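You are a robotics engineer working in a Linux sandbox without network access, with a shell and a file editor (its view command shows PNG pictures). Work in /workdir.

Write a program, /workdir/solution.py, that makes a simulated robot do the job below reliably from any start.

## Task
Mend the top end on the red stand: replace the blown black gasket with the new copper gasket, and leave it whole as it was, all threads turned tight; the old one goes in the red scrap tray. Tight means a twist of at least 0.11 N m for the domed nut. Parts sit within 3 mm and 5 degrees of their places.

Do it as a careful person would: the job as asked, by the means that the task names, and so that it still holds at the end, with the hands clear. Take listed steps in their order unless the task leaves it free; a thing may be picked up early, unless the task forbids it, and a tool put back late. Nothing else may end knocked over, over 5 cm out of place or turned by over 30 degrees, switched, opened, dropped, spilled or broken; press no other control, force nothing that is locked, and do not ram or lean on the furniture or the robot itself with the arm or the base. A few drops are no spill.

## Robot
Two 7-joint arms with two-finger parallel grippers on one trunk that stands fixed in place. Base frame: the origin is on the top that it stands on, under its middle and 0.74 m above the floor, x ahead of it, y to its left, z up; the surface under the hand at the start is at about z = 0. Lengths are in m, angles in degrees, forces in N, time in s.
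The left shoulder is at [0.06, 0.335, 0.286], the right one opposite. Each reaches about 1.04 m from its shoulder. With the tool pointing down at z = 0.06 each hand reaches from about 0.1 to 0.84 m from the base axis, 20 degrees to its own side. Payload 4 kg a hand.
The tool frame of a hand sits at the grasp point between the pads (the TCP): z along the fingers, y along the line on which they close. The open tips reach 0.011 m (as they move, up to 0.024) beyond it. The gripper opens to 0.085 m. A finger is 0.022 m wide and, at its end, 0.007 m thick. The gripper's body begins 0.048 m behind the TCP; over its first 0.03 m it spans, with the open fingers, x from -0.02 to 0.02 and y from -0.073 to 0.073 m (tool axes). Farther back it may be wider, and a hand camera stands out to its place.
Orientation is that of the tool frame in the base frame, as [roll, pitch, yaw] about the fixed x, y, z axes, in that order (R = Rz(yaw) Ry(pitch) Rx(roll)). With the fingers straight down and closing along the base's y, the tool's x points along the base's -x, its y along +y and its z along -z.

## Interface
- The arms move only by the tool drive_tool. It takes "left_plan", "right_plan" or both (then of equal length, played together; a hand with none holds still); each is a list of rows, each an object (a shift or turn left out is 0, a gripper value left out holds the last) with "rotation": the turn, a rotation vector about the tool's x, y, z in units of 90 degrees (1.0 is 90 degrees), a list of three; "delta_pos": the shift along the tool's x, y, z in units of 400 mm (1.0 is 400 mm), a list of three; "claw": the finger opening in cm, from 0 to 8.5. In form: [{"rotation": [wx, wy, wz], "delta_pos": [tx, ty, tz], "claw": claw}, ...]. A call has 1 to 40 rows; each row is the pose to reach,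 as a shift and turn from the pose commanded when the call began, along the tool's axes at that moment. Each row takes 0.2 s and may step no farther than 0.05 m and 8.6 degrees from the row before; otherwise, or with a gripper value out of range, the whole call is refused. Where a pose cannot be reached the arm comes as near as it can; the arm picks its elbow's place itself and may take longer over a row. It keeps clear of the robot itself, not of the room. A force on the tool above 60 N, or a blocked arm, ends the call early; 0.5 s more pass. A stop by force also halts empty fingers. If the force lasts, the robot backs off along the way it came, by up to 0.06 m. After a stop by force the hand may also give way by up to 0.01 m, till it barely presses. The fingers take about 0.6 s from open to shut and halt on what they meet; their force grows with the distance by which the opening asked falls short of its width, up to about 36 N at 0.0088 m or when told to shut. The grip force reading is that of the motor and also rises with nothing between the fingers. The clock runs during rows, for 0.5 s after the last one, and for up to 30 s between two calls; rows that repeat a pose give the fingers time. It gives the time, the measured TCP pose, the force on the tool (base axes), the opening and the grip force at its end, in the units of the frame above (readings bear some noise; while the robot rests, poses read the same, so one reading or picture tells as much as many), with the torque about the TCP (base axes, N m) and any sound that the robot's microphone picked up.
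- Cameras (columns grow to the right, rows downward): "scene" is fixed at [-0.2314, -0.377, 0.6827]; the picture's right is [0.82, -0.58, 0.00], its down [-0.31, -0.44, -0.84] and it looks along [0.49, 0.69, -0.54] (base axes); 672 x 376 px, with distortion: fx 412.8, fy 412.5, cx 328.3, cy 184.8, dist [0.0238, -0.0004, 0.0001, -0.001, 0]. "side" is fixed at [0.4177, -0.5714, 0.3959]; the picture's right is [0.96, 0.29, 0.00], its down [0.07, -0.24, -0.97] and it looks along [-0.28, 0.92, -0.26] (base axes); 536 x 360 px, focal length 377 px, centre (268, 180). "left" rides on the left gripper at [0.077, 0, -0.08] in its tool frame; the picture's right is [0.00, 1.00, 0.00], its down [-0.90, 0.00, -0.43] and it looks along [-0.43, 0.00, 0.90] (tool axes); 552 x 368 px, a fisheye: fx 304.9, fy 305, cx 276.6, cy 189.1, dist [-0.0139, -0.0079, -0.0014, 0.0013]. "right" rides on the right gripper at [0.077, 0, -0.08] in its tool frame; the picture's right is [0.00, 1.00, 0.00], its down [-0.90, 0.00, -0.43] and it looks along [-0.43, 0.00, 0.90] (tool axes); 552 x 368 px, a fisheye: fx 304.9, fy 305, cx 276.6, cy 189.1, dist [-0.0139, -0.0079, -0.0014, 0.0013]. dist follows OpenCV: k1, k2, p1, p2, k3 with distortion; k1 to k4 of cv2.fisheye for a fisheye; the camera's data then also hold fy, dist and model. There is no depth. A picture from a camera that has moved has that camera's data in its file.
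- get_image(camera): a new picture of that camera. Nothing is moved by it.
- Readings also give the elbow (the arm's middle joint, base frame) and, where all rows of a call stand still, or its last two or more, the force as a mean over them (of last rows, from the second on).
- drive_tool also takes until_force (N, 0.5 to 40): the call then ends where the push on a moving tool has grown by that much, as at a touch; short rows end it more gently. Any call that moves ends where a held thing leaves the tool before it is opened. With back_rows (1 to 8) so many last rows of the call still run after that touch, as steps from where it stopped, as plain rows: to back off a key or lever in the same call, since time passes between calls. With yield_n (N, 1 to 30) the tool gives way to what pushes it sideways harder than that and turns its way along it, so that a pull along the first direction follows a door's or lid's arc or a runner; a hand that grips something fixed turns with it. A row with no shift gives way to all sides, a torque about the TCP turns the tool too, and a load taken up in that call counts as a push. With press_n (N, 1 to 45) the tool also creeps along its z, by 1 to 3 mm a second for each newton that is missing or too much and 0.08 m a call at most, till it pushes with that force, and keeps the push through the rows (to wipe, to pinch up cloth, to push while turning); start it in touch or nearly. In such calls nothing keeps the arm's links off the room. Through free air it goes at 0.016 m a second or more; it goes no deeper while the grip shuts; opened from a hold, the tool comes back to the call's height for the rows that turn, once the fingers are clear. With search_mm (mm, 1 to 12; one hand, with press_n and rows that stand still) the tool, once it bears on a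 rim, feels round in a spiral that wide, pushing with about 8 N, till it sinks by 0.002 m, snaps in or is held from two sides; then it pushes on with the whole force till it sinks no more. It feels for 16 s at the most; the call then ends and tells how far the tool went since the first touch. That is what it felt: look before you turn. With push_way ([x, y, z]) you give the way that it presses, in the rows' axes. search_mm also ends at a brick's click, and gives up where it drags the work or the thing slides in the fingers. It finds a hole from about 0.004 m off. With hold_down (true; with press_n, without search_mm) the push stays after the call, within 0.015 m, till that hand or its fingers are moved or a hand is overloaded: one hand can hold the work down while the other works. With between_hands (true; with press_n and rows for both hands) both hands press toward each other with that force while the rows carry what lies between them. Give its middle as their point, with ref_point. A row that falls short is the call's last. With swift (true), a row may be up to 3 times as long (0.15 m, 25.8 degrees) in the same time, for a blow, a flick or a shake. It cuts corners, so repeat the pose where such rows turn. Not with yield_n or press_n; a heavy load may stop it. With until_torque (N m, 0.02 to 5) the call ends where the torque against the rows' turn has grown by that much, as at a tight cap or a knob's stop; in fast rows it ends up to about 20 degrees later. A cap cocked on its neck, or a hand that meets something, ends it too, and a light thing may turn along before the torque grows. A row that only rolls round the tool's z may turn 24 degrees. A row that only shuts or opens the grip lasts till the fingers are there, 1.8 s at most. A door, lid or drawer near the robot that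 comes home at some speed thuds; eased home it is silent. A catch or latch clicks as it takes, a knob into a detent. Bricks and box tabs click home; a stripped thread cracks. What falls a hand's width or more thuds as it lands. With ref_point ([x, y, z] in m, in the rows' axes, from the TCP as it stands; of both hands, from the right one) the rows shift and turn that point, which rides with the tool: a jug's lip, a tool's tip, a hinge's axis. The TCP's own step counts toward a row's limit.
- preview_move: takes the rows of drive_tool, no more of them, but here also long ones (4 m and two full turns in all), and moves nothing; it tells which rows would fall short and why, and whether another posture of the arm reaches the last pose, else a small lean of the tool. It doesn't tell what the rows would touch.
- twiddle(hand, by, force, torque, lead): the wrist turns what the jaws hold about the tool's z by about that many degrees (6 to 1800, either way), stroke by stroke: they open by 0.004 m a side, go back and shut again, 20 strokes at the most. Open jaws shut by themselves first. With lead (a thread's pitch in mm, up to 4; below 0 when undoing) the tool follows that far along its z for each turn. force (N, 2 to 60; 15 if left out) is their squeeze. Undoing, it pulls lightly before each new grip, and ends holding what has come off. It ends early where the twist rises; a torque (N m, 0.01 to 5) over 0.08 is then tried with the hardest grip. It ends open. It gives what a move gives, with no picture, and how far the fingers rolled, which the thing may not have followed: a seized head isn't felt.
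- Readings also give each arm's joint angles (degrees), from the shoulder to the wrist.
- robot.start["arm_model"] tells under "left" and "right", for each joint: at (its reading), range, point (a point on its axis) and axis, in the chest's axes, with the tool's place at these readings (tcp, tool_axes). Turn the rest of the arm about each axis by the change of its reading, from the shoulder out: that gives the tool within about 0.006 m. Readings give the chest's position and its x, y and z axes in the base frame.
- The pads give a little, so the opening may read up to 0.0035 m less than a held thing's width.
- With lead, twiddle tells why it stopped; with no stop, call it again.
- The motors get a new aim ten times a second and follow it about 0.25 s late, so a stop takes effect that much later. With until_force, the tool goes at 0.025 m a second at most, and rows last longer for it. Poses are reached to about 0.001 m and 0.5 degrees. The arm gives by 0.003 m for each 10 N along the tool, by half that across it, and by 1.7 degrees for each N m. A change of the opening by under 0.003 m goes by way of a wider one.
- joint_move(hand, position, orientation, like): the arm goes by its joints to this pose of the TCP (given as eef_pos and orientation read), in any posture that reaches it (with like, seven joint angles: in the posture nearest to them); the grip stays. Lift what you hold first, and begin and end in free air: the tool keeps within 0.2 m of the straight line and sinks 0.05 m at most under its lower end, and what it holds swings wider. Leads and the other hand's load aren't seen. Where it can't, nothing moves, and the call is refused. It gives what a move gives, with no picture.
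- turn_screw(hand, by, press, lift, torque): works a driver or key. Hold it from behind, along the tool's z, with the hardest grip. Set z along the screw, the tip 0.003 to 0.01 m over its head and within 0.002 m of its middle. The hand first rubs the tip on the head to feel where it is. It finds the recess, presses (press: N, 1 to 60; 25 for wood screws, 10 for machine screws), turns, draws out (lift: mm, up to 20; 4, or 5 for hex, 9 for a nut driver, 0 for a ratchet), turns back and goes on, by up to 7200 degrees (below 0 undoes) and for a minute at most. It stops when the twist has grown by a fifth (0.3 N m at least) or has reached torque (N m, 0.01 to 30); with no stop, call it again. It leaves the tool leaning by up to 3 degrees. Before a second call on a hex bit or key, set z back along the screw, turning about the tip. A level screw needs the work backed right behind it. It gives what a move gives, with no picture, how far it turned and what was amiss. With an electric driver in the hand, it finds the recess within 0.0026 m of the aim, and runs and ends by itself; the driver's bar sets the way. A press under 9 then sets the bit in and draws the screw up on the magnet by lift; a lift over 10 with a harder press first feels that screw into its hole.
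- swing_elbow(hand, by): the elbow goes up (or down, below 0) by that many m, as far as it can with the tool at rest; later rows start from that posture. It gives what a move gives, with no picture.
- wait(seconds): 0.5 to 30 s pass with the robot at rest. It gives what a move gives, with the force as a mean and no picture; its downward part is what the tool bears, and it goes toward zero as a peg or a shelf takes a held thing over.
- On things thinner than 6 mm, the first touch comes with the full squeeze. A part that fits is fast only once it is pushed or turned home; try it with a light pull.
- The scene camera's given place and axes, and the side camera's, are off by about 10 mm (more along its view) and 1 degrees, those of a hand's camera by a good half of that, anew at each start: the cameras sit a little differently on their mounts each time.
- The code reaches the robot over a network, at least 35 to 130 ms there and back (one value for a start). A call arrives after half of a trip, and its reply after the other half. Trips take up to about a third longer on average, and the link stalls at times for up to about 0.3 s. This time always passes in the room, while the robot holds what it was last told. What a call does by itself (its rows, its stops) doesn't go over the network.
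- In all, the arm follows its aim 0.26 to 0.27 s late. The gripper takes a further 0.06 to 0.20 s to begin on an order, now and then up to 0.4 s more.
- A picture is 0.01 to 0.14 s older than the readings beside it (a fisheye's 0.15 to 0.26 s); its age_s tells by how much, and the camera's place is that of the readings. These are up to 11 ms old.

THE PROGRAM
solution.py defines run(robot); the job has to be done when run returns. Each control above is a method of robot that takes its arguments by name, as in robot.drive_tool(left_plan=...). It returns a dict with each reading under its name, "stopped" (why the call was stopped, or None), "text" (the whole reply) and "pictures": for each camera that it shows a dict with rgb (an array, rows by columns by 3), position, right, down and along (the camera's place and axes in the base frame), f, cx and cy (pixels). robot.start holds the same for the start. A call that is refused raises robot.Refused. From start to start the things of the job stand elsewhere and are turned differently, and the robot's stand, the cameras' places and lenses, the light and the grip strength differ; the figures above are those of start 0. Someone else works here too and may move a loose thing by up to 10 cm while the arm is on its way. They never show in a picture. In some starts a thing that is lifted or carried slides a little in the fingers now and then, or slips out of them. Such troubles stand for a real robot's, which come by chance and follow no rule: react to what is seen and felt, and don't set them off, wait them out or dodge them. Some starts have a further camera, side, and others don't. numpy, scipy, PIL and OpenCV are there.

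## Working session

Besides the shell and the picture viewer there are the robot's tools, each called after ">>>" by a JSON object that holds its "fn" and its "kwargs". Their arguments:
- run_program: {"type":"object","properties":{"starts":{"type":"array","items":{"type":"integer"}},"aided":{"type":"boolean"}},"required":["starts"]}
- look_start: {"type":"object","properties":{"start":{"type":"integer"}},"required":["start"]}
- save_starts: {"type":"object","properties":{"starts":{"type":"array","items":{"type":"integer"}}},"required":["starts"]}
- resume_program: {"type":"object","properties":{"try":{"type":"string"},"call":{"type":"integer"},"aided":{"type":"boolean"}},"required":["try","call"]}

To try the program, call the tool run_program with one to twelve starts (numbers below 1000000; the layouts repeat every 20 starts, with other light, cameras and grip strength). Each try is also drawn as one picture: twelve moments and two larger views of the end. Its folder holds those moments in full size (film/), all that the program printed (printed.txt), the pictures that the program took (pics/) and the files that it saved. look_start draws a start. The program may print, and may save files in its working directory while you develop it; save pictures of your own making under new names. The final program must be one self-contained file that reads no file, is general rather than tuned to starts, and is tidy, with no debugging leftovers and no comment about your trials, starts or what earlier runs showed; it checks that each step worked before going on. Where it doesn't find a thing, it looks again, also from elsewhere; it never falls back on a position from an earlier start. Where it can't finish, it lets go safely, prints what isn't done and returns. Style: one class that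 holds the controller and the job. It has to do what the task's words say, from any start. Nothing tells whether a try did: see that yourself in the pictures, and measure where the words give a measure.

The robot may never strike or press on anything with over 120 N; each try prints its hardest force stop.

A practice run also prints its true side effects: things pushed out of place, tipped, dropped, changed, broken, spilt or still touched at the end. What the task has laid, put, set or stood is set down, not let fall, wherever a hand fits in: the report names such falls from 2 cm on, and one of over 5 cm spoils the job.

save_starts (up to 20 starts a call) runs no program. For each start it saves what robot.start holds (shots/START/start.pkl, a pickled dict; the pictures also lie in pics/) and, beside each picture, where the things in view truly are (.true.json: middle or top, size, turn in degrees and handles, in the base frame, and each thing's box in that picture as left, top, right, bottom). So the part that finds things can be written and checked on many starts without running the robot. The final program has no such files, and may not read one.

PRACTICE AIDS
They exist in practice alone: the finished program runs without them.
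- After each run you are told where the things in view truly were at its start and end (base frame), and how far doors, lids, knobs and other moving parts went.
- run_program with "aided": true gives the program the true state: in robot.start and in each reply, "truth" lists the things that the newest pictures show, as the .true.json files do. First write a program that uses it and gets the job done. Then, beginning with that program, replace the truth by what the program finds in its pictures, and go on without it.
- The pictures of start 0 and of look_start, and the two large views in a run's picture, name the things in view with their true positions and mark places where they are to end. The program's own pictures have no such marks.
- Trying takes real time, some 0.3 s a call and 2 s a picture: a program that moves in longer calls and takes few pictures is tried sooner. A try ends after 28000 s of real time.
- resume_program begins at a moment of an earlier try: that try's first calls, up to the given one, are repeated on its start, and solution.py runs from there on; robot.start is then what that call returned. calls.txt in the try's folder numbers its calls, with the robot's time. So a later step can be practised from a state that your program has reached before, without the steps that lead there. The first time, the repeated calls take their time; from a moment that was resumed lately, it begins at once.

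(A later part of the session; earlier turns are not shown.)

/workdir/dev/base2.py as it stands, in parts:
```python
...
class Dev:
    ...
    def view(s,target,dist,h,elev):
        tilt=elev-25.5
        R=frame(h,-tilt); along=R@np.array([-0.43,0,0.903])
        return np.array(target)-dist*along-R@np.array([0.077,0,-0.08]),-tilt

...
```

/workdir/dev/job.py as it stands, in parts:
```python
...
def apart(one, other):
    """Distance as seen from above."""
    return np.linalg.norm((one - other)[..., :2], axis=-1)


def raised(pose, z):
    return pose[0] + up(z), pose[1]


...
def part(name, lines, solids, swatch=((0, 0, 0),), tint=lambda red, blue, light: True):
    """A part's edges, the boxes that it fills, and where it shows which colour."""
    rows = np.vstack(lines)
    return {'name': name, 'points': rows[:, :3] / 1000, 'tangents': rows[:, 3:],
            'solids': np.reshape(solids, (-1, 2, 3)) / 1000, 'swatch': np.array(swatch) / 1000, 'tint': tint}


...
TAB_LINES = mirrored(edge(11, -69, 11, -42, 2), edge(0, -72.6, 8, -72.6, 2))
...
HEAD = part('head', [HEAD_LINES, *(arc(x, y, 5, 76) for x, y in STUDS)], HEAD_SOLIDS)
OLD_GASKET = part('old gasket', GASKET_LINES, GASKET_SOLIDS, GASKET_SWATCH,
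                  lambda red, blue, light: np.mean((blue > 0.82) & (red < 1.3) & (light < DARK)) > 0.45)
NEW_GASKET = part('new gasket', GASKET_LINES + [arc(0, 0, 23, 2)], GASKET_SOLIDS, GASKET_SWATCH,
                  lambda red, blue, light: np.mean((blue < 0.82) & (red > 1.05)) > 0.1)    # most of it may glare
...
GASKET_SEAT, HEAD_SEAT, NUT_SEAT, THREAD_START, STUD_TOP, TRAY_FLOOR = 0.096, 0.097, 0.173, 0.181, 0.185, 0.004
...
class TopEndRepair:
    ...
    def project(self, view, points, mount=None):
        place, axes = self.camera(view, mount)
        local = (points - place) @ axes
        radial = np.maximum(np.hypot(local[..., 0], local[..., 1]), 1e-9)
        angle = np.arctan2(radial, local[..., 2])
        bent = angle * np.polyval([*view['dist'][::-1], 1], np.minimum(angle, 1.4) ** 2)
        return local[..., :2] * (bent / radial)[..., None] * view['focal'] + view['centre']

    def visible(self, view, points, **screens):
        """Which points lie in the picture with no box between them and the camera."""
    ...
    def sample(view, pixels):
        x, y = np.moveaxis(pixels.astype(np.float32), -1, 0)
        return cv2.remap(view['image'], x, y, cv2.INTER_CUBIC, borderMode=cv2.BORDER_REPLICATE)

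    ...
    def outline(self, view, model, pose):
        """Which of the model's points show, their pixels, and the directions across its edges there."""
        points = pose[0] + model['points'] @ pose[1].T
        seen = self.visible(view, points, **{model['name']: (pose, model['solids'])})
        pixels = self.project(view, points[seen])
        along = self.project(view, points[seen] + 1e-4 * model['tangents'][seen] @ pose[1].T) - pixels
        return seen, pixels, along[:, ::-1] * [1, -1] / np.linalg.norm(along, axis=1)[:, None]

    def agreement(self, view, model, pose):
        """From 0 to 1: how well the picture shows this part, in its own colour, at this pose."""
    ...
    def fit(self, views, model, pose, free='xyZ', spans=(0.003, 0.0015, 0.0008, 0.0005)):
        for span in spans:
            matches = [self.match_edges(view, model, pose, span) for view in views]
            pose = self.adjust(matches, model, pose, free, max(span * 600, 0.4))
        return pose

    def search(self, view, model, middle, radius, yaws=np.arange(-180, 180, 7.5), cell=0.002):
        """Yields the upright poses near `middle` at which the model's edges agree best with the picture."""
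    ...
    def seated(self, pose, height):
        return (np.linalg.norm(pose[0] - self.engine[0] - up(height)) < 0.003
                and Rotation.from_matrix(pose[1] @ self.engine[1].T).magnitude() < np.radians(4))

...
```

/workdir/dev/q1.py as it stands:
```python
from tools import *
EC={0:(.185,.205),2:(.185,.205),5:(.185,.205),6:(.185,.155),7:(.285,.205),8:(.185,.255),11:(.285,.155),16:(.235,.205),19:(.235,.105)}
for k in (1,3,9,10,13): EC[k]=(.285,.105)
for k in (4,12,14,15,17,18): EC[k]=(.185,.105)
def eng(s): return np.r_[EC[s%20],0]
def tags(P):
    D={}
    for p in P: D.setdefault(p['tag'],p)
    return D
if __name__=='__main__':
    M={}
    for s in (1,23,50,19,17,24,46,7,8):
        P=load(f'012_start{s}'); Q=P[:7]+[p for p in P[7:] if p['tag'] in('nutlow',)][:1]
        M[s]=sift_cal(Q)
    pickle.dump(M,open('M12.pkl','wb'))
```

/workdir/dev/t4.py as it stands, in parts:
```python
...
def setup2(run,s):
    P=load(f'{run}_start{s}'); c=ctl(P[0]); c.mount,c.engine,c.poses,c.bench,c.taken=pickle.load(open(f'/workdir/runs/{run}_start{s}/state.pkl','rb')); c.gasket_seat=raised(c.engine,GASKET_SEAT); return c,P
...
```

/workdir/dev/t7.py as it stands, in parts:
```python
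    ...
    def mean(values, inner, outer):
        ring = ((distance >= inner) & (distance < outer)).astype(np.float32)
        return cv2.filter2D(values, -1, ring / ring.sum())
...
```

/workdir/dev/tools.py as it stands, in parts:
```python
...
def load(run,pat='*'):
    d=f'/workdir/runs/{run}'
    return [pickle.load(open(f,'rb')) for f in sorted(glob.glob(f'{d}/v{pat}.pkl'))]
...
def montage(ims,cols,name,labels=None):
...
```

```bash
cd /workdir/dev; cat t0.py; sed -n 1,25p t2.py; sed -n 239,290p ../runs/028_start136/log.txt | cut -c1-200
```

```text
from q1 import *
import job, time, json
from job import *
class Fake:
    class Refused(Exception): pass
    def __init__(s,p): s.start=p; s.p=p
    def get_image(s,camera): return {'pictures':{'right':s.p}}
    def preview_move(s,**k): return {}
def ctl(p):
    p=dict(p); p.setdefault('right_joint angles',[0]*7)
    return TopEndRepair(Fake(p))
def view(c,p):
    c.robot.p=p; c.reading=p; v=c.look(); v['tag']=p['tag']; v['rgb']=p['rgb']; v['truth']=p.get('truth'); return v
def things(s):
    T={}
    for f in glob.glob(f'/workdir/shots/{s%20}/pics/*.true.json'):
        for x in json.load(open(f))['things']: T[x['name']]=x
    return T
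def tr(v,name):
    for x in v['truth'] or []:
        if x['name']==name: return x
def over(c,v,model,pose,half=130,zoom=2.5):
    seen,px,n=c.outline(v,model,pose); u,w=c.project(v,pose[0][None])[0]
    M=np.array([[zoom,0,-(u-half)*zoom],[0,zoom,-(w-half)*zoom]],float)
    im=cv2.warpAffine(v['rgb'],M,(int(2*half*zoom),)*2,flags=cv2.INTER_CUBIC); im=(255*(im/255.)**0.7).astype(np.uint8)
    for p in px: cv2.circle(im,tuple(np.rint(M@[*p,1]).astype(int)),1,(0,255,0),-1)
    return im
if __name__=='__main__':
    P=load('012_start1'); print([p['tag'] for p in P]); print(P[0].keys())
    for r in sorted(glob.glob('/workdir/runs/008*')): print(r,[p['tag'] for p in load(os.path.basename(r))][:9])
    print(things(1))
from t0 import *
S=pickle.load(open('S.pkl','rb'))
def setup(s):
    P=load(f'012_start{s}'); c=ctl(P[0]); c.mount,c.engine,c.poses,c.bench,c.taken=S[s]; c.poses=dict(c.poses); c.gasket_seat=raised(c.engine,GASKET_SEAT); return c,P,tags(P)
def gtrue(x):
    R=turn('z',x['yaw']+90); return np.array(x['centre'])+R@[0,0.0105,-0.001],R
def truth(v,m):
    if m is HEAD:
        x=tr(v,'rocker carrier'); return x and (np.array(x['centre'])-up(0.065),turn('z',x['yaw']+90))
    if m is TRAY:
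        x=tr(v,'scrap tray'); return x and (level(x['top']),turn('z',x['yaw']+90))
    x=tr(v,'new copper gasket' if m is NEW_GASKET else 'blown black gasket'); return x and gtrue(x)
def rep(c,v,m,pose,t):
    T=truth(v,m)
    if pose is None: return f"{v['tag']}:{m['name']} NONE {time.time()-t:.1f}s"
    e='' if not T else f"{((pose[0]-T[0])*1e3).round(1).tolist()} {Rotation.from_matrix(pose[1]@T[1].T).as_rotvec(degrees=True).round(1).tolist()}"
    return f"{v['tag']}:{m['name'][:3]} {c.agreement(v,m,pose):.2f} {e} {time.time()-t:.1f}s".replace(', ',',')
if __name__=='__main__':
  for s in (1,23,50,19,17,24,46):
    c,P,D=setup(s); print('--',s)
    for k,m in (('stack_above',HEAD),('stackset',HEAD),('parked',HEAD),('stackhome',HEAD),('old_above',OLD_GASKET),('old_left',TRAY),('old_left',OLD_GASKET),('new_above',NEW_GASKET),('new_above2',NEW_GASKET),('end',OLD_GASKET)):
        if k not in D: continue
        v=view(c,D[k]); T=truth(v,m); t=time.time()
        near=(T[0] if T else c.poses[m['name']][0])+[0.002,-0.002,0]
        pose=c.spot(v,m,near,0.03); print('  ',rep(c,v,m,pose,t))
   PIC 23 put_on_new_gasket.approach
  = spot(new gasket [235.3,205.2,196.6] 0.030) -> [250.2,199.0,60.7]/[0.0,0.0,179.8] 
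      preview 31 row 22, 23, 24, 25 (row 22: joint 6 at its end (1 is at the shoulder); short by 0.005 m and 6.0 degrees; anoth
      preview 22 row 17, 18 (row 17: joint 6 at its end (1 is at the shoulder); short by 0.013 m and 1.0 degrees; another postu
#234 635.4 travel<approach n28 [250.3,266.8,219.9] h-90.1 F[0.0,-0.3,0.1] M[0.01,0.0,0.01] o36.0 g0.1    J[72.4,60.7,-6.7,23.7,8.6,105.5,-164.7]
   PIC 24 put_on_new_gasket.approach
  = spot(new gasket [250.2,199.0,60.7] 0.030) -> None 
  = spot(new gasket [250.2,199.0,60.7] 0.330) -> None 
      preview 12 row 2, 3, 4, 5 (row 2: joint 6 at its end (1 is at the shoulder); short by 0.023 m and 0.0 degrees; another po
      preview 17 row 2, 3, 4, 5 (row 2: joint 6 at its end (1 is at the shoulder); short by 0.023 m and 0.0 degrees; another po
      preview 29 row 2, 3, 4, 5, 6, 7 (row 2: joint 6 at its end (1 is at the shoulder); short by 0.023 m and 0.0 degrees; anot
      preview 35 row 2, 3, 4, 5 (row 2: joint 6 at its end (1 is at the shoulder); short by 0.023 m and 0.0 degrees; another po
      preview 19 row 2, 3, 4, 5, 6 (row 2: joint 6 at its end (1 is at the shoulder); short by 0.023 m and 0.0 degrees; another
      preview 26 row 2, 3, 4, 5 (row 2: joint 6 at its end (1 is at the shoulder); short by 0.023 m and 0.0 degrees; another po
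      preview 21 row 2, 3, 4 (row 2: joint 6 at its end (1 is at the shoulder); short by 0.031 m and 0.0 degrees; another postu
      preview 26 row 2, 3 (row 2: joint 6 at its end (1 is at the shoulder); short by 0.031 m and 0.0 degrees; another posture 
      preview 15 row 2, 3, 4, 5, 6, 7, 8, 9 (row 2: joint 6 at its end (1 is at the shoulder); short by 0.028 m and 0.0 degrees
      preview 20 row 2, 3, 4, 5, 6, 7, 8, 9, 10, 11, 12, 13, 14 (row 2: joint 6 at its end (1 is at the shoulder); short by 0.0
      preview 32 row 2, 3, 4, 5, 6, 7, 8, 9, 10, 11, 12, 13, 14, 15, 16, 17, 18 (row 2: joint 6 at its end (1 is at the shoulde
      preview 20 row 1, 2, 3, 4, 5, 6, 7, 8, 9, 10, 11, 17 (row 1: joint 6 at its end (1 is at the shoulder); short by 0.028 m 
      preview 22 row 2, 3, 4, 5, 6, 7, 8, 9, 10, 11, 12, 13, 14 (row 2: joint 6 at its end (1 is at the shoulder); short by 0.0
      preview 29 row 2, 3, 4, 5, 6, 7, 8, 9, 10, 11, 12, 13, 14, 15, 16, 17, 18, 19, 20 (row 2: joint 6 at its end (1 is at the
      preview 22 row 1, 2, 3, 4, 5, 6, 7, 8, 9 (row 1: joint 6 at its end (1 is at the shoulder); short by 0.028 m and 0.0 degr
      preview 27 row 1, 2, 3, 4, 5, 6, 7, 8, 9, 10 (row 1: joint 6 at its end (1 is at the shoulder); short by 0.028 m and 0.0 
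  = approach RAISED RuntimeError('the new gasket is nowhere to be seen')
FAIL RuntimeError('the new gasket is nowhere to be seen')
Traceback (most recent call last):
  File "solution.py", line 1400, in run
    c.drops = {'new gasket': 2}; c.put_on_new_gasket(); print('new ok')
                                 ~~~~~~~~~~~~~~~~~~~^^
  File "solution.py", line 1274, in put_on_new_gasket
    pose, hand = self.approach(NEW_GASKET)
                 ~~~~~~~~~~~~~^^^^^^^^^^^^
  File "solution.py", line 1367, in outer
    try: out = inner(self, *a, **k)
               ~~~~~^^^^^^^^^^^^^^^
  File "solution.py", line 1119, in approach
    seen = self.find(model, *([self.look()] if hand else []))
  File "solution.py", line 600, in find
    raise RuntimeError(f'the {model["name"]} is nowhere to be seen')
RuntimeError: the new gasket is nowhere to be seen

#252 650.5 grip<release n2 [250.4,266.6,220.2] h-90.1 F[0.2,0.1,0.3] M[0.01,-0.02,-0.02] o50.1 g0.0    J[71.8,59.0,-7.1,27.1,8.2,102.8,-164.9]
#253 652.1 put_down<give_up n5 [250.3,266.7,269.8] h-90.1 F[0.1,-0.2,-0.3] M[0.0,0.02,0.01] o50.1 g0.1    J[72.8,62.3,-6.1,10.6,8.1,115.7,-163.2]
  = put_down() -> None 
#254 653.0 give_up n4 [250.0,266.0,277.7] h-90.1 F[0.2,-0.1,0.6] M[-0.02,-0.02,-0.01] o50.1 g0.1   {'right hand out of reach,': 'row 1 (row 1: joint 6 at its end (1 is at the shoulder); short by 0.01 
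```

```bash
cd /workdir/dev; grep -nE "DROP|= (spot|take|approach|see_held|lower_onto|lay_in|put_down|choose_spot)|PIC|preview" ../runs/028_start127/log.txt | sed -n '/DROP head/,$p' | cut -c1-210 | head -50; grep "choose_spot" ../runs/028_start127/log.txt | cut -c1-150
```

```text
286:DROP head 11 26 [111.5,141.3,202.3]/[0.0,-0.0,0.2] engine [283.7,205.5,0.0]
289:DROP head 8 20 [219.0,149.3,202.6]/[0.0,0.1,0.2] engine [283.7,205.5,0.0]
293:  = lower_onto_studs([283.7,205.5,97.0]/[0.0,0.0,0.2] 0.065 8) -> False 
297:  = put_down() -> None 
299:   PIC 31 put_on_head.approach
300:  = spot(head [283.8,205.5,199.7] 0.030) -> [275.9,222.9,-0.4]/[0.0,0.0,-0.2] 
303:   PIC 32 put_on_head.approach
304:  = spot(head [275.9,222.9,-0.4] 0.030) -> [286.3,235.3,-7.4]/[0.0,0.0,89.3] 
308:   PIC 33 put_on_head.approach
309:  = spot(head [286.3,235.3,-7.4] 0.030) -> [272.5,229.4,-4.4]/[0.0,0.0,-90.5] 
312:   PIC 34 put_on_head.approach
313:  = spot(head [272.5,229.4,-4.4] 0.030) -> [297.1,222.3,10.7]/[0.0,0.0,-179.9] 
316:   PIC 35 put_on_head.approach
317:  = spot(head [297.1,222.3,10.7] 0.030) -> None 
318:  = spot(head [297.1,222.3,10.7] 0.330) -> [91.1,132.7,2.0]/[0.0,0.0,1.4] 
319:  = approach RAISED RuntimeError('the head is out of reach')
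337:  = put_down() -> None 
  = choose_spot([283.7,205.5,0.0] dict .) -> ([151.7,205.5,59.5] -89.802 0) 
  = choose_spot([380.1,89.9,0.0] dict . 0) -> ([415.7,181.5,27.5] -90.000 0) 
  = choose_spot([187.3,321.2,0.0] dict . 0) -> ([220.7,319.5,27.5] 105.000 0) 
  = choose_spot([379.3,321.9,0.0] dict . 0) -> ([391.7,250.5,27.5] -30.000 0) 
  = choose_spot([188.1,89.2,0.0] dict . 0) -> ([166.7,88.5,27.5] -15.000 0) 
  = choose_spot([283.7,205.5,0.0] dict (90.240) 0) -> ([91.7,133.5,59.5] 90.240 0) 
```

```bash
cd /workdir/dev; cat > t40.py <<'EOF'
from t4 import *
ims=[]
for run,s,ks,m in (('028',126,(28,29),NEW_GASKET),('028',121,(29,30),NEW_GASKET),('028',139,(18,19),OLD_GASKET),('028',120,(23,27),NEW_GASKET)):
    c,P=setup2(run,s)
    for k in ks:
        v=view(c,P[k]); ims.append((255*(v['rgb']/255.)**0.8).astype(np.uint8))
        if s==126:
            pose=c.fit([v],m,c.gasket_seat,'xyzZ'); sw_=pose[0]+m['swatch']@pose[1].T; ok=c.visible(v,sw_); rgb=c.sample(v,c.project(v,sw_[ok])[None])[0]
            print(k,c.agreement(v,m,pose),np.round(rgb[:,0]/rgb[:,1],2),np.round(rgb[:,2]/rgb[:,1],2),np.round(rgb[:,1],2))
montage(ims,2,'a')
EOF
python t40.py; grep -nE "DROP|= (spot|take|approach|see_held|lower_onto|lay_in|put_down)|PIC|<take|take<" ../runs/028_start139/log.txt | sed -n '/DROP old/,$p' | cut -c1-190 | head -36
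```

```text
28 0.5509256720542908 [1.   1.74 1.47 1.   1.   1.   1.76 1.   1.  ] [1.   0.49 0.68 1.   1.   0.99 0.5  1.   1.  ] [1.68 0.68 0.81 1.68 1.68 1.68 0.65 1.68 1.67]
29 0.5472691059112549 [1.   1.72 1.45 1.   1.   1.   1.73 1.   1.  ] [1.   0.5  0.69 1.   1.   1.   0.49 1.   1.  ] [1.61 0.7  0.81 1.62 1.62 1.62 0.69 1.61 1.62]
201:DROP old gasket 20 48 [312.4,17.1,222.9]/[0.0,0.3,-114.1] engine [234.6,105.7,0.0]
205:   PIC 18 scrap_old_gasket.lay_in_tray
207:  = see_held() -> False [221.3,-102.0,12.1]/[-0.1,0.3,179.1] rel [61.8,-0.2,35.7]/[164.4,-0.0,90.2]
208:  = lay_in_tray() -> False 
211:  = put_down() -> None 
213:   PIC 19 scrap_old_gasket
214:  = spot(scrap tray [221.9,-83.4,0.0] 0.030) -> [219.1,-83.7,0.0]/[0.0,0.0,179.9] 
215:  = spot(old gasket [221.3,-102.0,12.1] 0.030) -> None 
216:  = spot(old gasket [221.3,-102.0,12.1] 0.330) -> [235.2,98.2,109.0]/[14.3,-8.7,-3.0] 
220:   PIC 20 scrap_old_gasket.approach
221:  = spot(old gasket [235.2,98.2,109.0] 0.030) -> [240.9,78.7,24.1]/[0.0,0.0,-90.0] 
225:   PIC 21 scrap_old_gasket.approach
226:  = spot(old gasket [240.9,78.7,24.1] 0.030) -> None 
227:  = spot(old gasket [240.9,78.7,24.1] 0.330) -> [329.7,3.7,11.9]/[7.0,-11.8,-105.3] 
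229:   PIC 22 scrap_old_gasket.approach
230:  = spot(old gasket [329.7,3.7,11.9] 0.030) -> [330.0,3.2,8.9]/[0.0,0.0,-104.2] 
231:  = approach(old gasket) -> ([330.0,3.2,8.9]/[0.0,0.0,-104.2] ([278.1,16.4,22.9] -14.239 15)) 
232:#222 619.8 take<scrap_old_gasket n1 [278.3,15.7,220.2] h-14.3 F[-0.3,0.7,0.0] M[0.0,0.0,0.0] o35.7 g0.1    J[74.6,17.4,7.5,105.0,15.1,56.6,-90.0]
233:#223 620.6 settle<take n1 [278.3,15.9,220.2] h-14.3 F[-0.3,-0.2,-0.9] M[0.03,0.01,0.01] o35.7 g0.1    J[74.6,17.4,7.5,105.0,15.1,56.6,-90.0]
234:#224 627.4 feel<take n40 [278.3,16.6,105.2] h-14.6 F[1.4,-0.5,0.0] M[-0.07,0.02,-0.02] o35.7 g0.1 {'until_force': 4.0} STOP stopped in row 31 (right hand): the force on the tool changed 
235:#225 629.0 take<scrap_old_gasket n5 [277.8,16.3,156.1] h-14.2 F[-0.8,0.5,-0.3] M[0.01,-0.02,-0.03] o35.7 g0.1    J[74.7,22.9,8.0,111.3,16.7,44.7,-93.3]
236:  = take(old gasket [330.0,3.2,8.9]/[0.0,0.0,-104.2] ([278.1,16.4,22.9] -14.239 15)) -> False 
238:   PIC 23 scrap_old_gasket
239:  = spot(scrap tray [219.1,-83.7,0.0] 0.030) -> [218.1,-84.5,0.0]/[0.0,0.0,-178.6] 
240:  = spot(old gasket [330.0,3.2,8.9] 0.030) -> [330.2,3.1,9.5]/[0.0,0.0,-104.4] 
244:   PIC 24 scrap_old_gasket.approach
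245:  = spot(old gasket [330.2,3.1,9.5] 0.030) -> [329.6,3.6,8.1]/[0.0,0.0,-104.3] 
246:  = approach(old gasket) -> ([329.6,3.6,8.1]/[0.0,0.0,-104.3] ([277.7,16.8,22.9] -14.326 15)) 
247:#234 634.7 take<scrap_old_gasket n1 [277.7,17.3,220.5] h-14.4 F[0.5,0.2,-0.9] M[0.0,-0.01,0.05] o35.7 g0.0    J[74.5,17.5,7.2,104.7,15.3,56.8,-90.4]
248:#235 641.0 feel<take n40 [278.5,16.7,115.7] h-14.6 F[0.9,-0.6,-1.2] M[0.01,0.07,-0.08] o35.7 g0.0 {'until_force': 4.0} STOP stopped in row 28 (right hand): the force on the tool changed 
249:#236 642.6 take<scrap_old_gasket n5 [277.3,16.9,165.7] h-14.4 F[0.5,-0.2,-0.5] M[-0.02,-0.02,0.0] o35.7 g0.1    J[74.6,22.2,7.5,109.9,16.5,47.3,-93.4]
250:  = take(old gasket [329.6,3.6,8.1]/[0.0,0.0,-104.3] ([277.7,16.8,22.9] -14.326 15)) -> False 
252:   PIC 25 scrap_old_gasket
253:  = spot(scrap tray [218.1,-84.5,0.0] 0.030) -> [218.4,-84.3,0.0]/[0.0,0.0,-178.6] 
254:  = spot(old gasket [329.6,3.6,8.1] 0.030) -> [330.4,3.3,9.7]/[0.0,0.0,-104.5] 
259:   PIC 26 scrap_old_gasket.approach
```

View /workdir/pics/a.png

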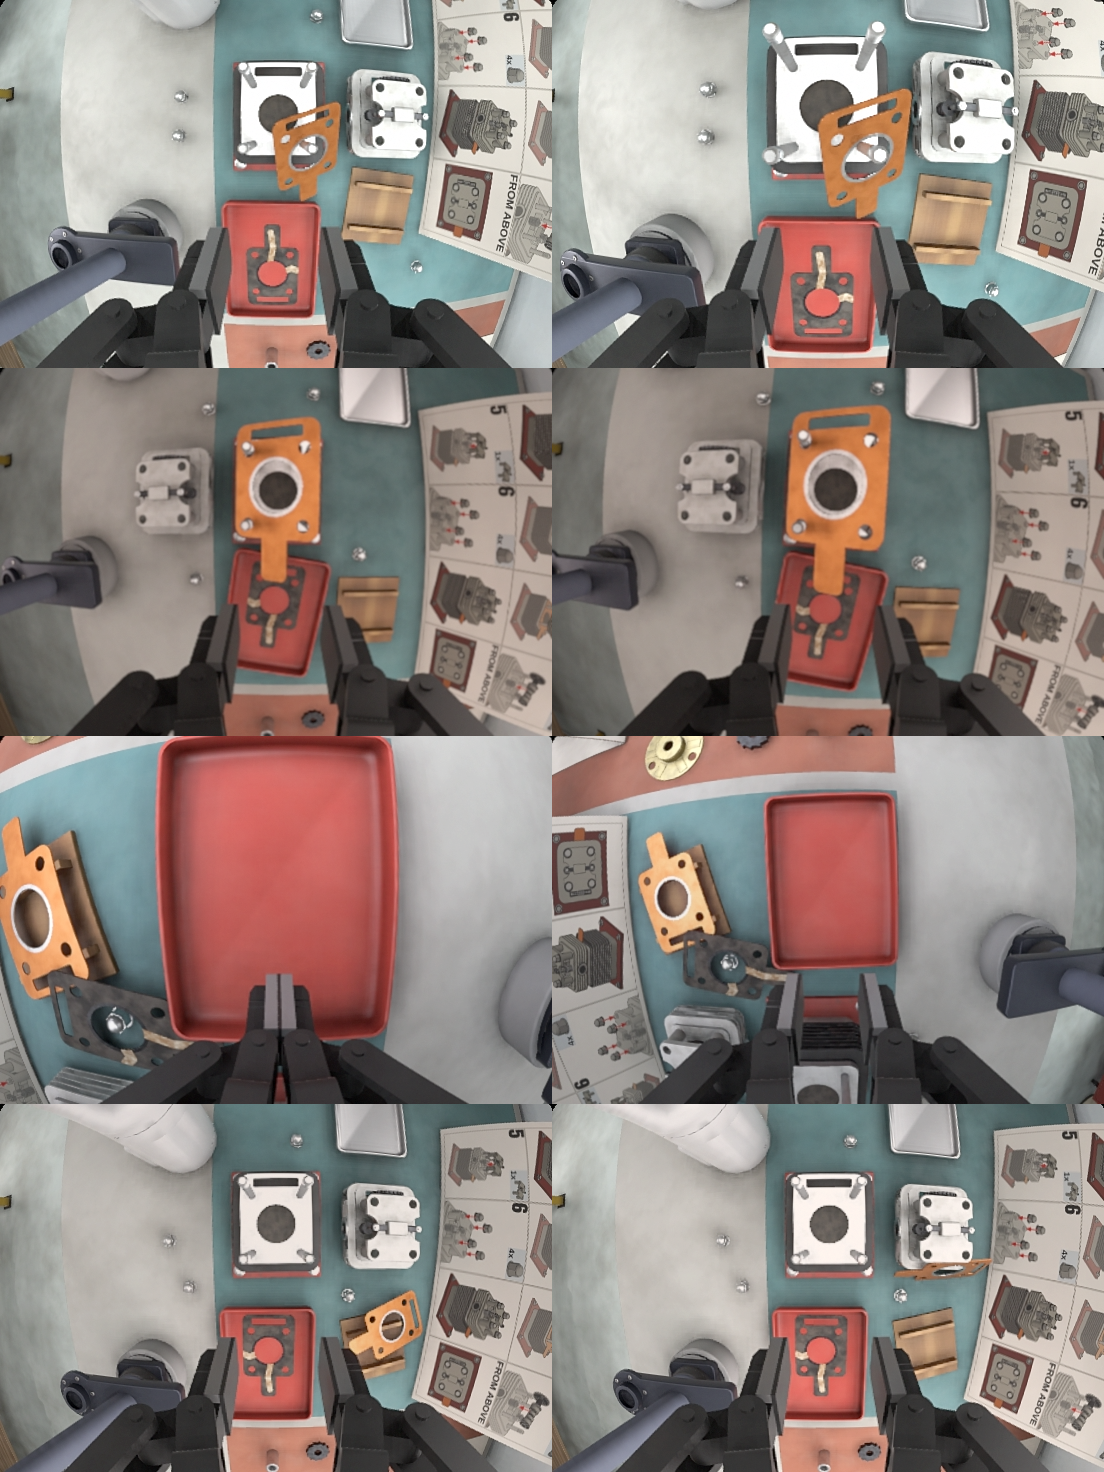

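```bash
cd /workdir/dev; cat > t41.py <<'EOF'
from t4 import *
TAB=part('tab',[TAB_LINES],[])
import re
for d in sorted(glob.glob('/workdir/runs/02[238]_start*')):
    run,s=os.path.basename(d).split('_start'); L=open(d+'/log.txt').read().split('\n')
    ks=[]
    for i,l in enumerate(L):
        if 'PIC' in l and l.endswith('put_on_new_gasket.approach') and re.search(r'-> \[[^]]*,9\d\.\d\]',L[i+1]): ks.append(int(l.split()[1]))
    bare=[int(l.split()[1]) for l in L if 'PIC' in l and l.endswith('lower_onto_studs.see_held')][:0]
    if not ks: continue
    P={k:pickle.load(open(f'{d}/v{k:03d}.pkl','rb')) for k in [0]+ks}; c=ctl(P[0]); c.mount,c.engine,c.poses,c.bench,c.taken=pickle.load(open(d+'/state.pkl','rb'))
    out=[]
    for k in ks:
        v=view(c,P[k]); pose=c.fit([v],NEW_GASKET,raised(c.engine,GASKET_SEAT),'xyzZ'); out.append(f'{c.agreement(v,NEW_GASKET,pose):.2f}/{c.agreement(v,TAB,pose):.2f}')
    print(run,s,*out,end=' | ')
EOF
python t41.py; echo; grep -nE "DROP|= (spot|take|approach|see_held|lower_onto|lay_in|put_down)|PIC|<take|take<" ../runs/028_start121/log.txt | sed -n '/DROP new/,$p' | cut -c1-170 | sed -n 3,40p
```

```text
022 120 0.96/0.96 | 022 121 0.96/0.91 | 022 122 0.97/0.97 | 022 123 0.96/0.96 | 022 124 0.97/0.97 | 022 125 0.96/0.96 | 022 126 0.95/0.95 | 022 127 0.96/0.96 | 022 128 0.94/0.93 | 022 129 0.94/0.97 | 022 130 0.97/0.93 | 022 131 0.97/0.96 | 023 132 0.96/0.94 | 023 134 0.96/0.94 | 023 135 0.96/0.96 | 023 136 0.95/0.96 | 023 137 0.97/0.96 | 023 138 0.97/0.97 | 023 139 0.97/0.95 | 023 140 0.97/0.96 | 023 146 0.97/0.96 | 023 147 0.93/0.95 | 023 148 0.97/0.95 | 028 122 0.97/0.96 | 028 124 0.98/0.97 | 028 126 0.55/-0.05 0.55/-0.01 | 028 127 0.96/0.95 | 028 128 0.97/0.92 | 028 131 0.97/0.96 0.96/0.96 | 028 133 0.96/0.96 | 028 137 0.98/0.96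 | 
281:  = put_down() -> None 
285:   PIC 29 put_on_new_gasket.approach
286:  = spot(new gasket [285.9,105.9,196.4] 0.030) -> [284.1,104.5,156.6]/[-6.3,-22.2,2.2] 
290:   PIC 30 put_on_new_gasket.approach
291:  = spot(new gasket [284.1,104.5,156.6] 0.030) -> [284.2,104.7,159.7]/[-6.3,-22.4,1.8] 
292:  = approach(new gasket) -> ([284.2,104.7,159.7]/[-6.3,-22.4,1.8] ([283.3,35.7,184.1] 91.832 15)) 
293:#279 696.6 take<put_on_new_gasket n1 [283.2,36.1,266.2] h91.9 F[0.8,-0.6,-0.9] M[0.0,0.0,0.02] o36.1 g0.2    J[18.7,15.2,-41.2,102.9,2.1,53.2,33.0]
294:#280 701.7 feel<take n22 [283.1,36.6,184.0] h91.9 F[-0.3,0.4,-0.4] M[0.02,-0.02,-0.01] o36.1 g0.0 {'until_force': 4.0}   J[23.1,22.1,-37.5,111.9,7.7,38.3,29.2]
295:#281 703.0 grip<take n2 [282.4,36.9,184.3] h91.7 F[-2.1,0.0,1.1] M[0.02,0.13,-0.07] o19.2 g24.9    J[22.9,22.1,-37.7,111.8,7.5,38.4,29.2]
296:#282 704.7 feel<take n5 [280.6,37.5,190.1] h91.5 F[-4.5,7.7,-10.2] M[-0.08,0.35,-0.14] o17.8 g24.9 {'until_force': 16}   J[22.5,21.9,-38.2,110.8,6.7,40.2,29.7]
299:#285 708.7 put_down<take n5 [283.6,36.3,241.3] h91.8 F[-0.2,0.7,-0.8] M[-0.01,-0.03,0.01] o31.8 g0.0    J[19.6,17.1,-40.4,105.9,3.4,48.7,32.4]
300:  = put_down() -> None 
301:  = take(new gasket [284.2,104.7,159.7]/[-6.3,-22.4,1.8] ([283.3,35.7,184.1] 91.832 15)) -> False 
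305:   PIC 31 put_on_new_gasket.approach
306:  = spot(new gasket [282.7,105.3,165.3] 0.030) -> [284.0,105.2,160.8]/[-8.2,-23.7,2.8] 
307:  = approach(new gasket) -> ([284.0,105.2,160.8]/[-8.2,-23.7,2.8] ([283.2,36.3,187.1] 92.828 15)) 
308:#293 716.5 take<put_on_new_gasket n2 [284.3,36.5,275.8] h92.8 F[0.0,0.4,0.3] M[-0.02,-0.02,-0.01] o36.2 g0.0    J[18.0,14.9,-41.5,101.4,1.4,55.1,34.7]
309:#294 717.4 settle<take n1 [283.1,36.7,275.4] h92.8 F[0.2,0.7,-0.5] M[0.02,0.0,-0.01] o36.2 g0.1    J[18.2,14.9,-41.5,101.5,1.4,55.1,34.5]
310:#295 722.9 feel<take n24 [281.8,36.0,186.9] h92.8 F[-0.1,0.5,0.9] M[0.01,-0.02,-0.01] o36.2 g0.0 {'until_force': 4.0}   J[22.5,21.8,-38.0,111.7,7.0,38.9,30.8]
311:#296 724.3 grip<take n2 [282.0,35.9,187.0] h92.5 F[-0.1,0.3,0.5] M[0.09,0.05,-0.13] o19.1 g25.1    J[22.4,21.8,-38.0,111.7,6.9,38.9,30.7]
312:#297 726.0 feel<take n5 [280.6,36.8,193.0] h92.5 F[-0.6,3.8,-12.6] M[-0.22,0.33,-0.16] o18.1 g24.7 {'until_force': 16}   J[22.3,21.7,-38.4,110.3,6.4,41.2,30.9]
315:#300 730.1 put_down<take n5 [283.1,36.0,241.5] h92.8 F[0.5,0.8,0.7] M[-0.02,-0.01,0.03] o32.9 g0.1    J[19.4,17.0,-40.5,106.0,3.2,48.6,33.4]
316:  = put_down() -> None 
317:  = take(new gasket [284.0,105.2,160.8]/[-8.2,-23.7,2.8] ([283.2,36.3,187.1] 92.828 15)) -> False 
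321:   PIC 32 put_on_new_gasket.approach
322:  = spot(new gasket [282.7,106.0,166.6] 0.030) -> [283.7,105.6,162.7]/[-12.0,-25.4,4.8] 
323:  = approach(new gasket) -> ([283.7,105.6,162.7]/[-12.0,-25.4,4.8] ([283.2,37.5,192.7] 94.846 15)) 
324:#308 737.5 take<put_on_new_gasket n1 [284.0,37.2,278.3] h94.8 F[-0.7,0.4,0.6] M[-0.02,-0.01,0.06] o36.6 g0.0    J[17.7,15.0,-41.8,100.9,1.2,55.8,36.7]
325:#309 738.4 settle<take n1 [283.8,38.4,278.2] h94.8 F[0.5,-0.6,0.3] M[0.0,0.01,0.04] o36.6 g0.1    J[18.0,15.1,-41.8,100.8,1.3,55.8,36.5]
326:#310 739.2 settle<take n1 [282.9,37.4,279.2] h94.8 F[0.4,-0.6,-0.2] M[-0.03,0.04,-0.04] o36.6 g0.0    J[17.8,14.9,-41.9,100.9,1.1,55.9,36.6]
327:#311 744.5 feel<take n23 [283.9,37.2,193.4] h94.8 F[0.3,0.9,-0.2] M[-0.03,0.01,0.04] o36.6 g0.1 {'until_force': 4.0}   J[21.3,21.5,-38.8,110.9,6.1,39.9,33.9]
328:#312 746.0 grip<take n2 [282.7,36.6,193.3] h94.3 F[-2.3,-1.4,0.8] M[0.0,0.15,-0.22] o20.1 g24.7    J[21.2,21.5,-38.8,111.0,5.7,40.1,33.8]
329:#313 747.6 feel<take n5 [281.2,37.7,199.1] h94.2 F[-2.7,1.3,-12.8] M[-0.18,0.31,-0.24] o18.7 g25.0 {'until_force': 16}   J[21.5,21.4,-38.9,109.6,5.5,42.2,33.5]
330:#314 748.8 feel<take n18 [281.3,37.8,200.3] h93.7 F[-2.2,-2.9,0.5] M[-0.11,0.42,-0.4] o18.7 g24.7 {'until_force': 6} STOP stopped in row 3 (right hand): the force on 
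331:#315 749.9 feel<take n19 [281.4,37.8,200.3] h93.8 F[-3.3,-2.6,-2.2] M[-0.12,0.39,-0.26] o18.7 g23.8 {'until_force': 6} STOP stopped in row 2 (right hand): the force o
332:#316 751.0 feel<take n19 [281.3,37.9,200.6] h93.9 F[-3.7,-1.0,-2.8] M[-0.12,0.42,-0.34] o18.7 g24.7 {'until_force': 6} STOP stopped in row 3 (right hand): the force o
333:#317 752.2 feel<take n19 [281.4,37.9,201.0] h93.8 F[-2.6,-1.1,-1.8] M[-0.13,0.37,-0.26] o18.7 g24.4 {'until_force': 6} STOP stopped in row 3 (right hand): the force o
334:#318 753.4 feel<take n18 [281.6,38.1,201.3] h94.0 F[-2.3,-1.5,-2.0] M[-0.08,0.38,-0.34] o18.7 g24.7 {'until_force': 6} STOP stopped in row 3 (right hand): the force o
```

```bash
cd /workdir/dev; cat > t42.py <<'EOF'
from t4 import *
import re,collections
M={m['name']:m for m in (HEAD,OLD_GASKET,NEW_GASKET)}; out=collections.defaultdict(list)
for d in sorted(glob.glob('/workdir/runs/02[12348]_start*')):
    run,s=os.path.basename(d).split('_start'); c=None
    if not os.path.exists(d+'/state.pkl'): continue
    k=None
    for l in open(d+'/log.txt'):
        if 'PIC' in l: k=int(l.split()[1]); tag=l.split()[-1]
        m=re.match(r'  = spot\((head|old gasket|new gasket) .*-> (\[.*\])/(\[.*\])',l)
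        if m and k>6:
            p=pickle.load(open(f'{d}/v{k:03d}.pkl','rb'))
            if c is None: c=ctl(p); c.mount,c.engine,c.poses,c.bench,c.taken=pickle.load(open(d+'/state.pkl','rb'))
            pose=np.array(eval(m.group(2)))/1000,Rotation.from_euler('xyz',eval(m.group(3)),degrees=True).as_matrix()
            v=view(c,p); a=c.agreement(v,M[m.group(1)],pose); vis=c.outline(v,M[m.group(1)],pose)[0].mean()
            inside=apart(pose[0],c.engine[0])<0.06 and pose[0][2]<0.085
            kind='INSIDE' if inside else 'seat' if c.seated(pose,0.0965) else 'studs' if pose[0][2]>0.07 else 'low'
            out[m.group(1),kind].append((round(a,2),round(float(vis),1),f'{run}.{s}.{k}'))
for k,v in sorted(out.items()): v.sort(); print(k,len(v),'median',v[len(v)//2][0],' '.join(f'{a}/{b}:{n}' for a,b,n in (v[::-1] if k[1]=='INSIDE' else v)[:9]))
EOF
python t42.py
```

```text
('head', 'INSIDE') 38 median 0.63 0.79/0.3:028.128.32 0.79/0.3:028.126.33 0.76/0.2:028.131.32 0.76/0.2:028.122.31 0.75/0.3:028.131.39 0.74/0.2:024.127.42 0.73/0.3:028.127.33 0.73/0.3:028.126.34 0.73/0.2:028.133.42
('head', 'low') 113 median 0.9 0.57/0.9:024.122.39 0.59/0.5:028.137.42 0.59/0.9:024.122.37 0.59/0.9:024.122.41 0.6/0.9:024.122.44 0.6/0.9:028.122.41 0.61/0.9:024.127.36 0.61/0.9:024.136.31 0.61/0.9:028.122.38
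('head', 'seat') 79 median 0.82 0.71/0.8:028.139.10 0.73/0.8:023.139.10 0.74/0.8:023.147.10 0.75/0.8:024.131.10 0.76/0.8:022.125.16 0.77/0.8:024.127.10 0.77/0.8:024.139.10 0.77/0.8:028.126.40 0.77/0.8:028.131.10
('new gasket', 'INSIDE') 5 median 0.76 0.82/0.2:028.136.23 0.77/0.2:028.137.30 0.76/0.2:028.120.23 0.75/0.2:028.120.27 0.69/0.2:028.133.30
('new gasket', 'low') 90 median 0.97 0.0/0.1:023.140.11 0.64/0.9:024.128.25 0.66/1.0:024.131.25 0.75/1.0:024.131.26 0.8/1.0:024.131.29 0.8/1.0:024.131.31 0.81/1.0:024.131.28 0.81/1.0:024.131.30 0.81/1.0:024.131.32
('new gasket', 'seat') 40 median 0.96 0.55/0.8:028.126.28 0.55/0.8:028.126.29 0.94/0.8:022.128.26 0.94/0.8:022.129.27 0.94/0.8:023.147.26 0.94/0.8:024.136.25 0.95/0.8:022.126.29 0.95/0.8:023.136.26 0.96/0.8:022.120.27
('new gasket', 'studs') 17 median 0.69 0.52/0.9:024.133.46 0.54/0.7:024.128.24 0.57/1.0:024.133.48 0.66/0.9:028.121.38 0.67/0.9:028.121.37 0.67/0.9:028.121.39 0.68/0.9:028.121.32 0.69/0.9:028.121.29 0.69/0.9:028.121.31
('old gasket', 'INSIDE') 1 median 0.62 0.62/0.2:028.139.20
('old gasket', 'low') 137 median 0.91 0.54/0.9:022.128.36 0.56/0.9:023.148.45 0.61/1.0:024.137.22 0.62/1.0:024.137.18 0.63/1.0:024.121.18 0.63/1.0:028.139.22 0.64/1.0:024.137.28 0.64/1.0:028.139.38 0.65/1.0:028.139.23
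('old gasket', 'seat') 49 median 0.66 0.54/0.7:023.134.16 0.6/0.7:028.124.15 0.6/0.7:028.133.14 0.61/0.7:022.121.14 0.61/0.7:024.133.14 0.62/0.7:022.120.14 0.62/0.7:022.124.14 0.62/0.7:023.139.14 0.62/0.7:024.124.14
('old gasket', 'studs') 2 median 0.62 0.51/0.3:028.133.20 0.62/0.2:028.139.19
```

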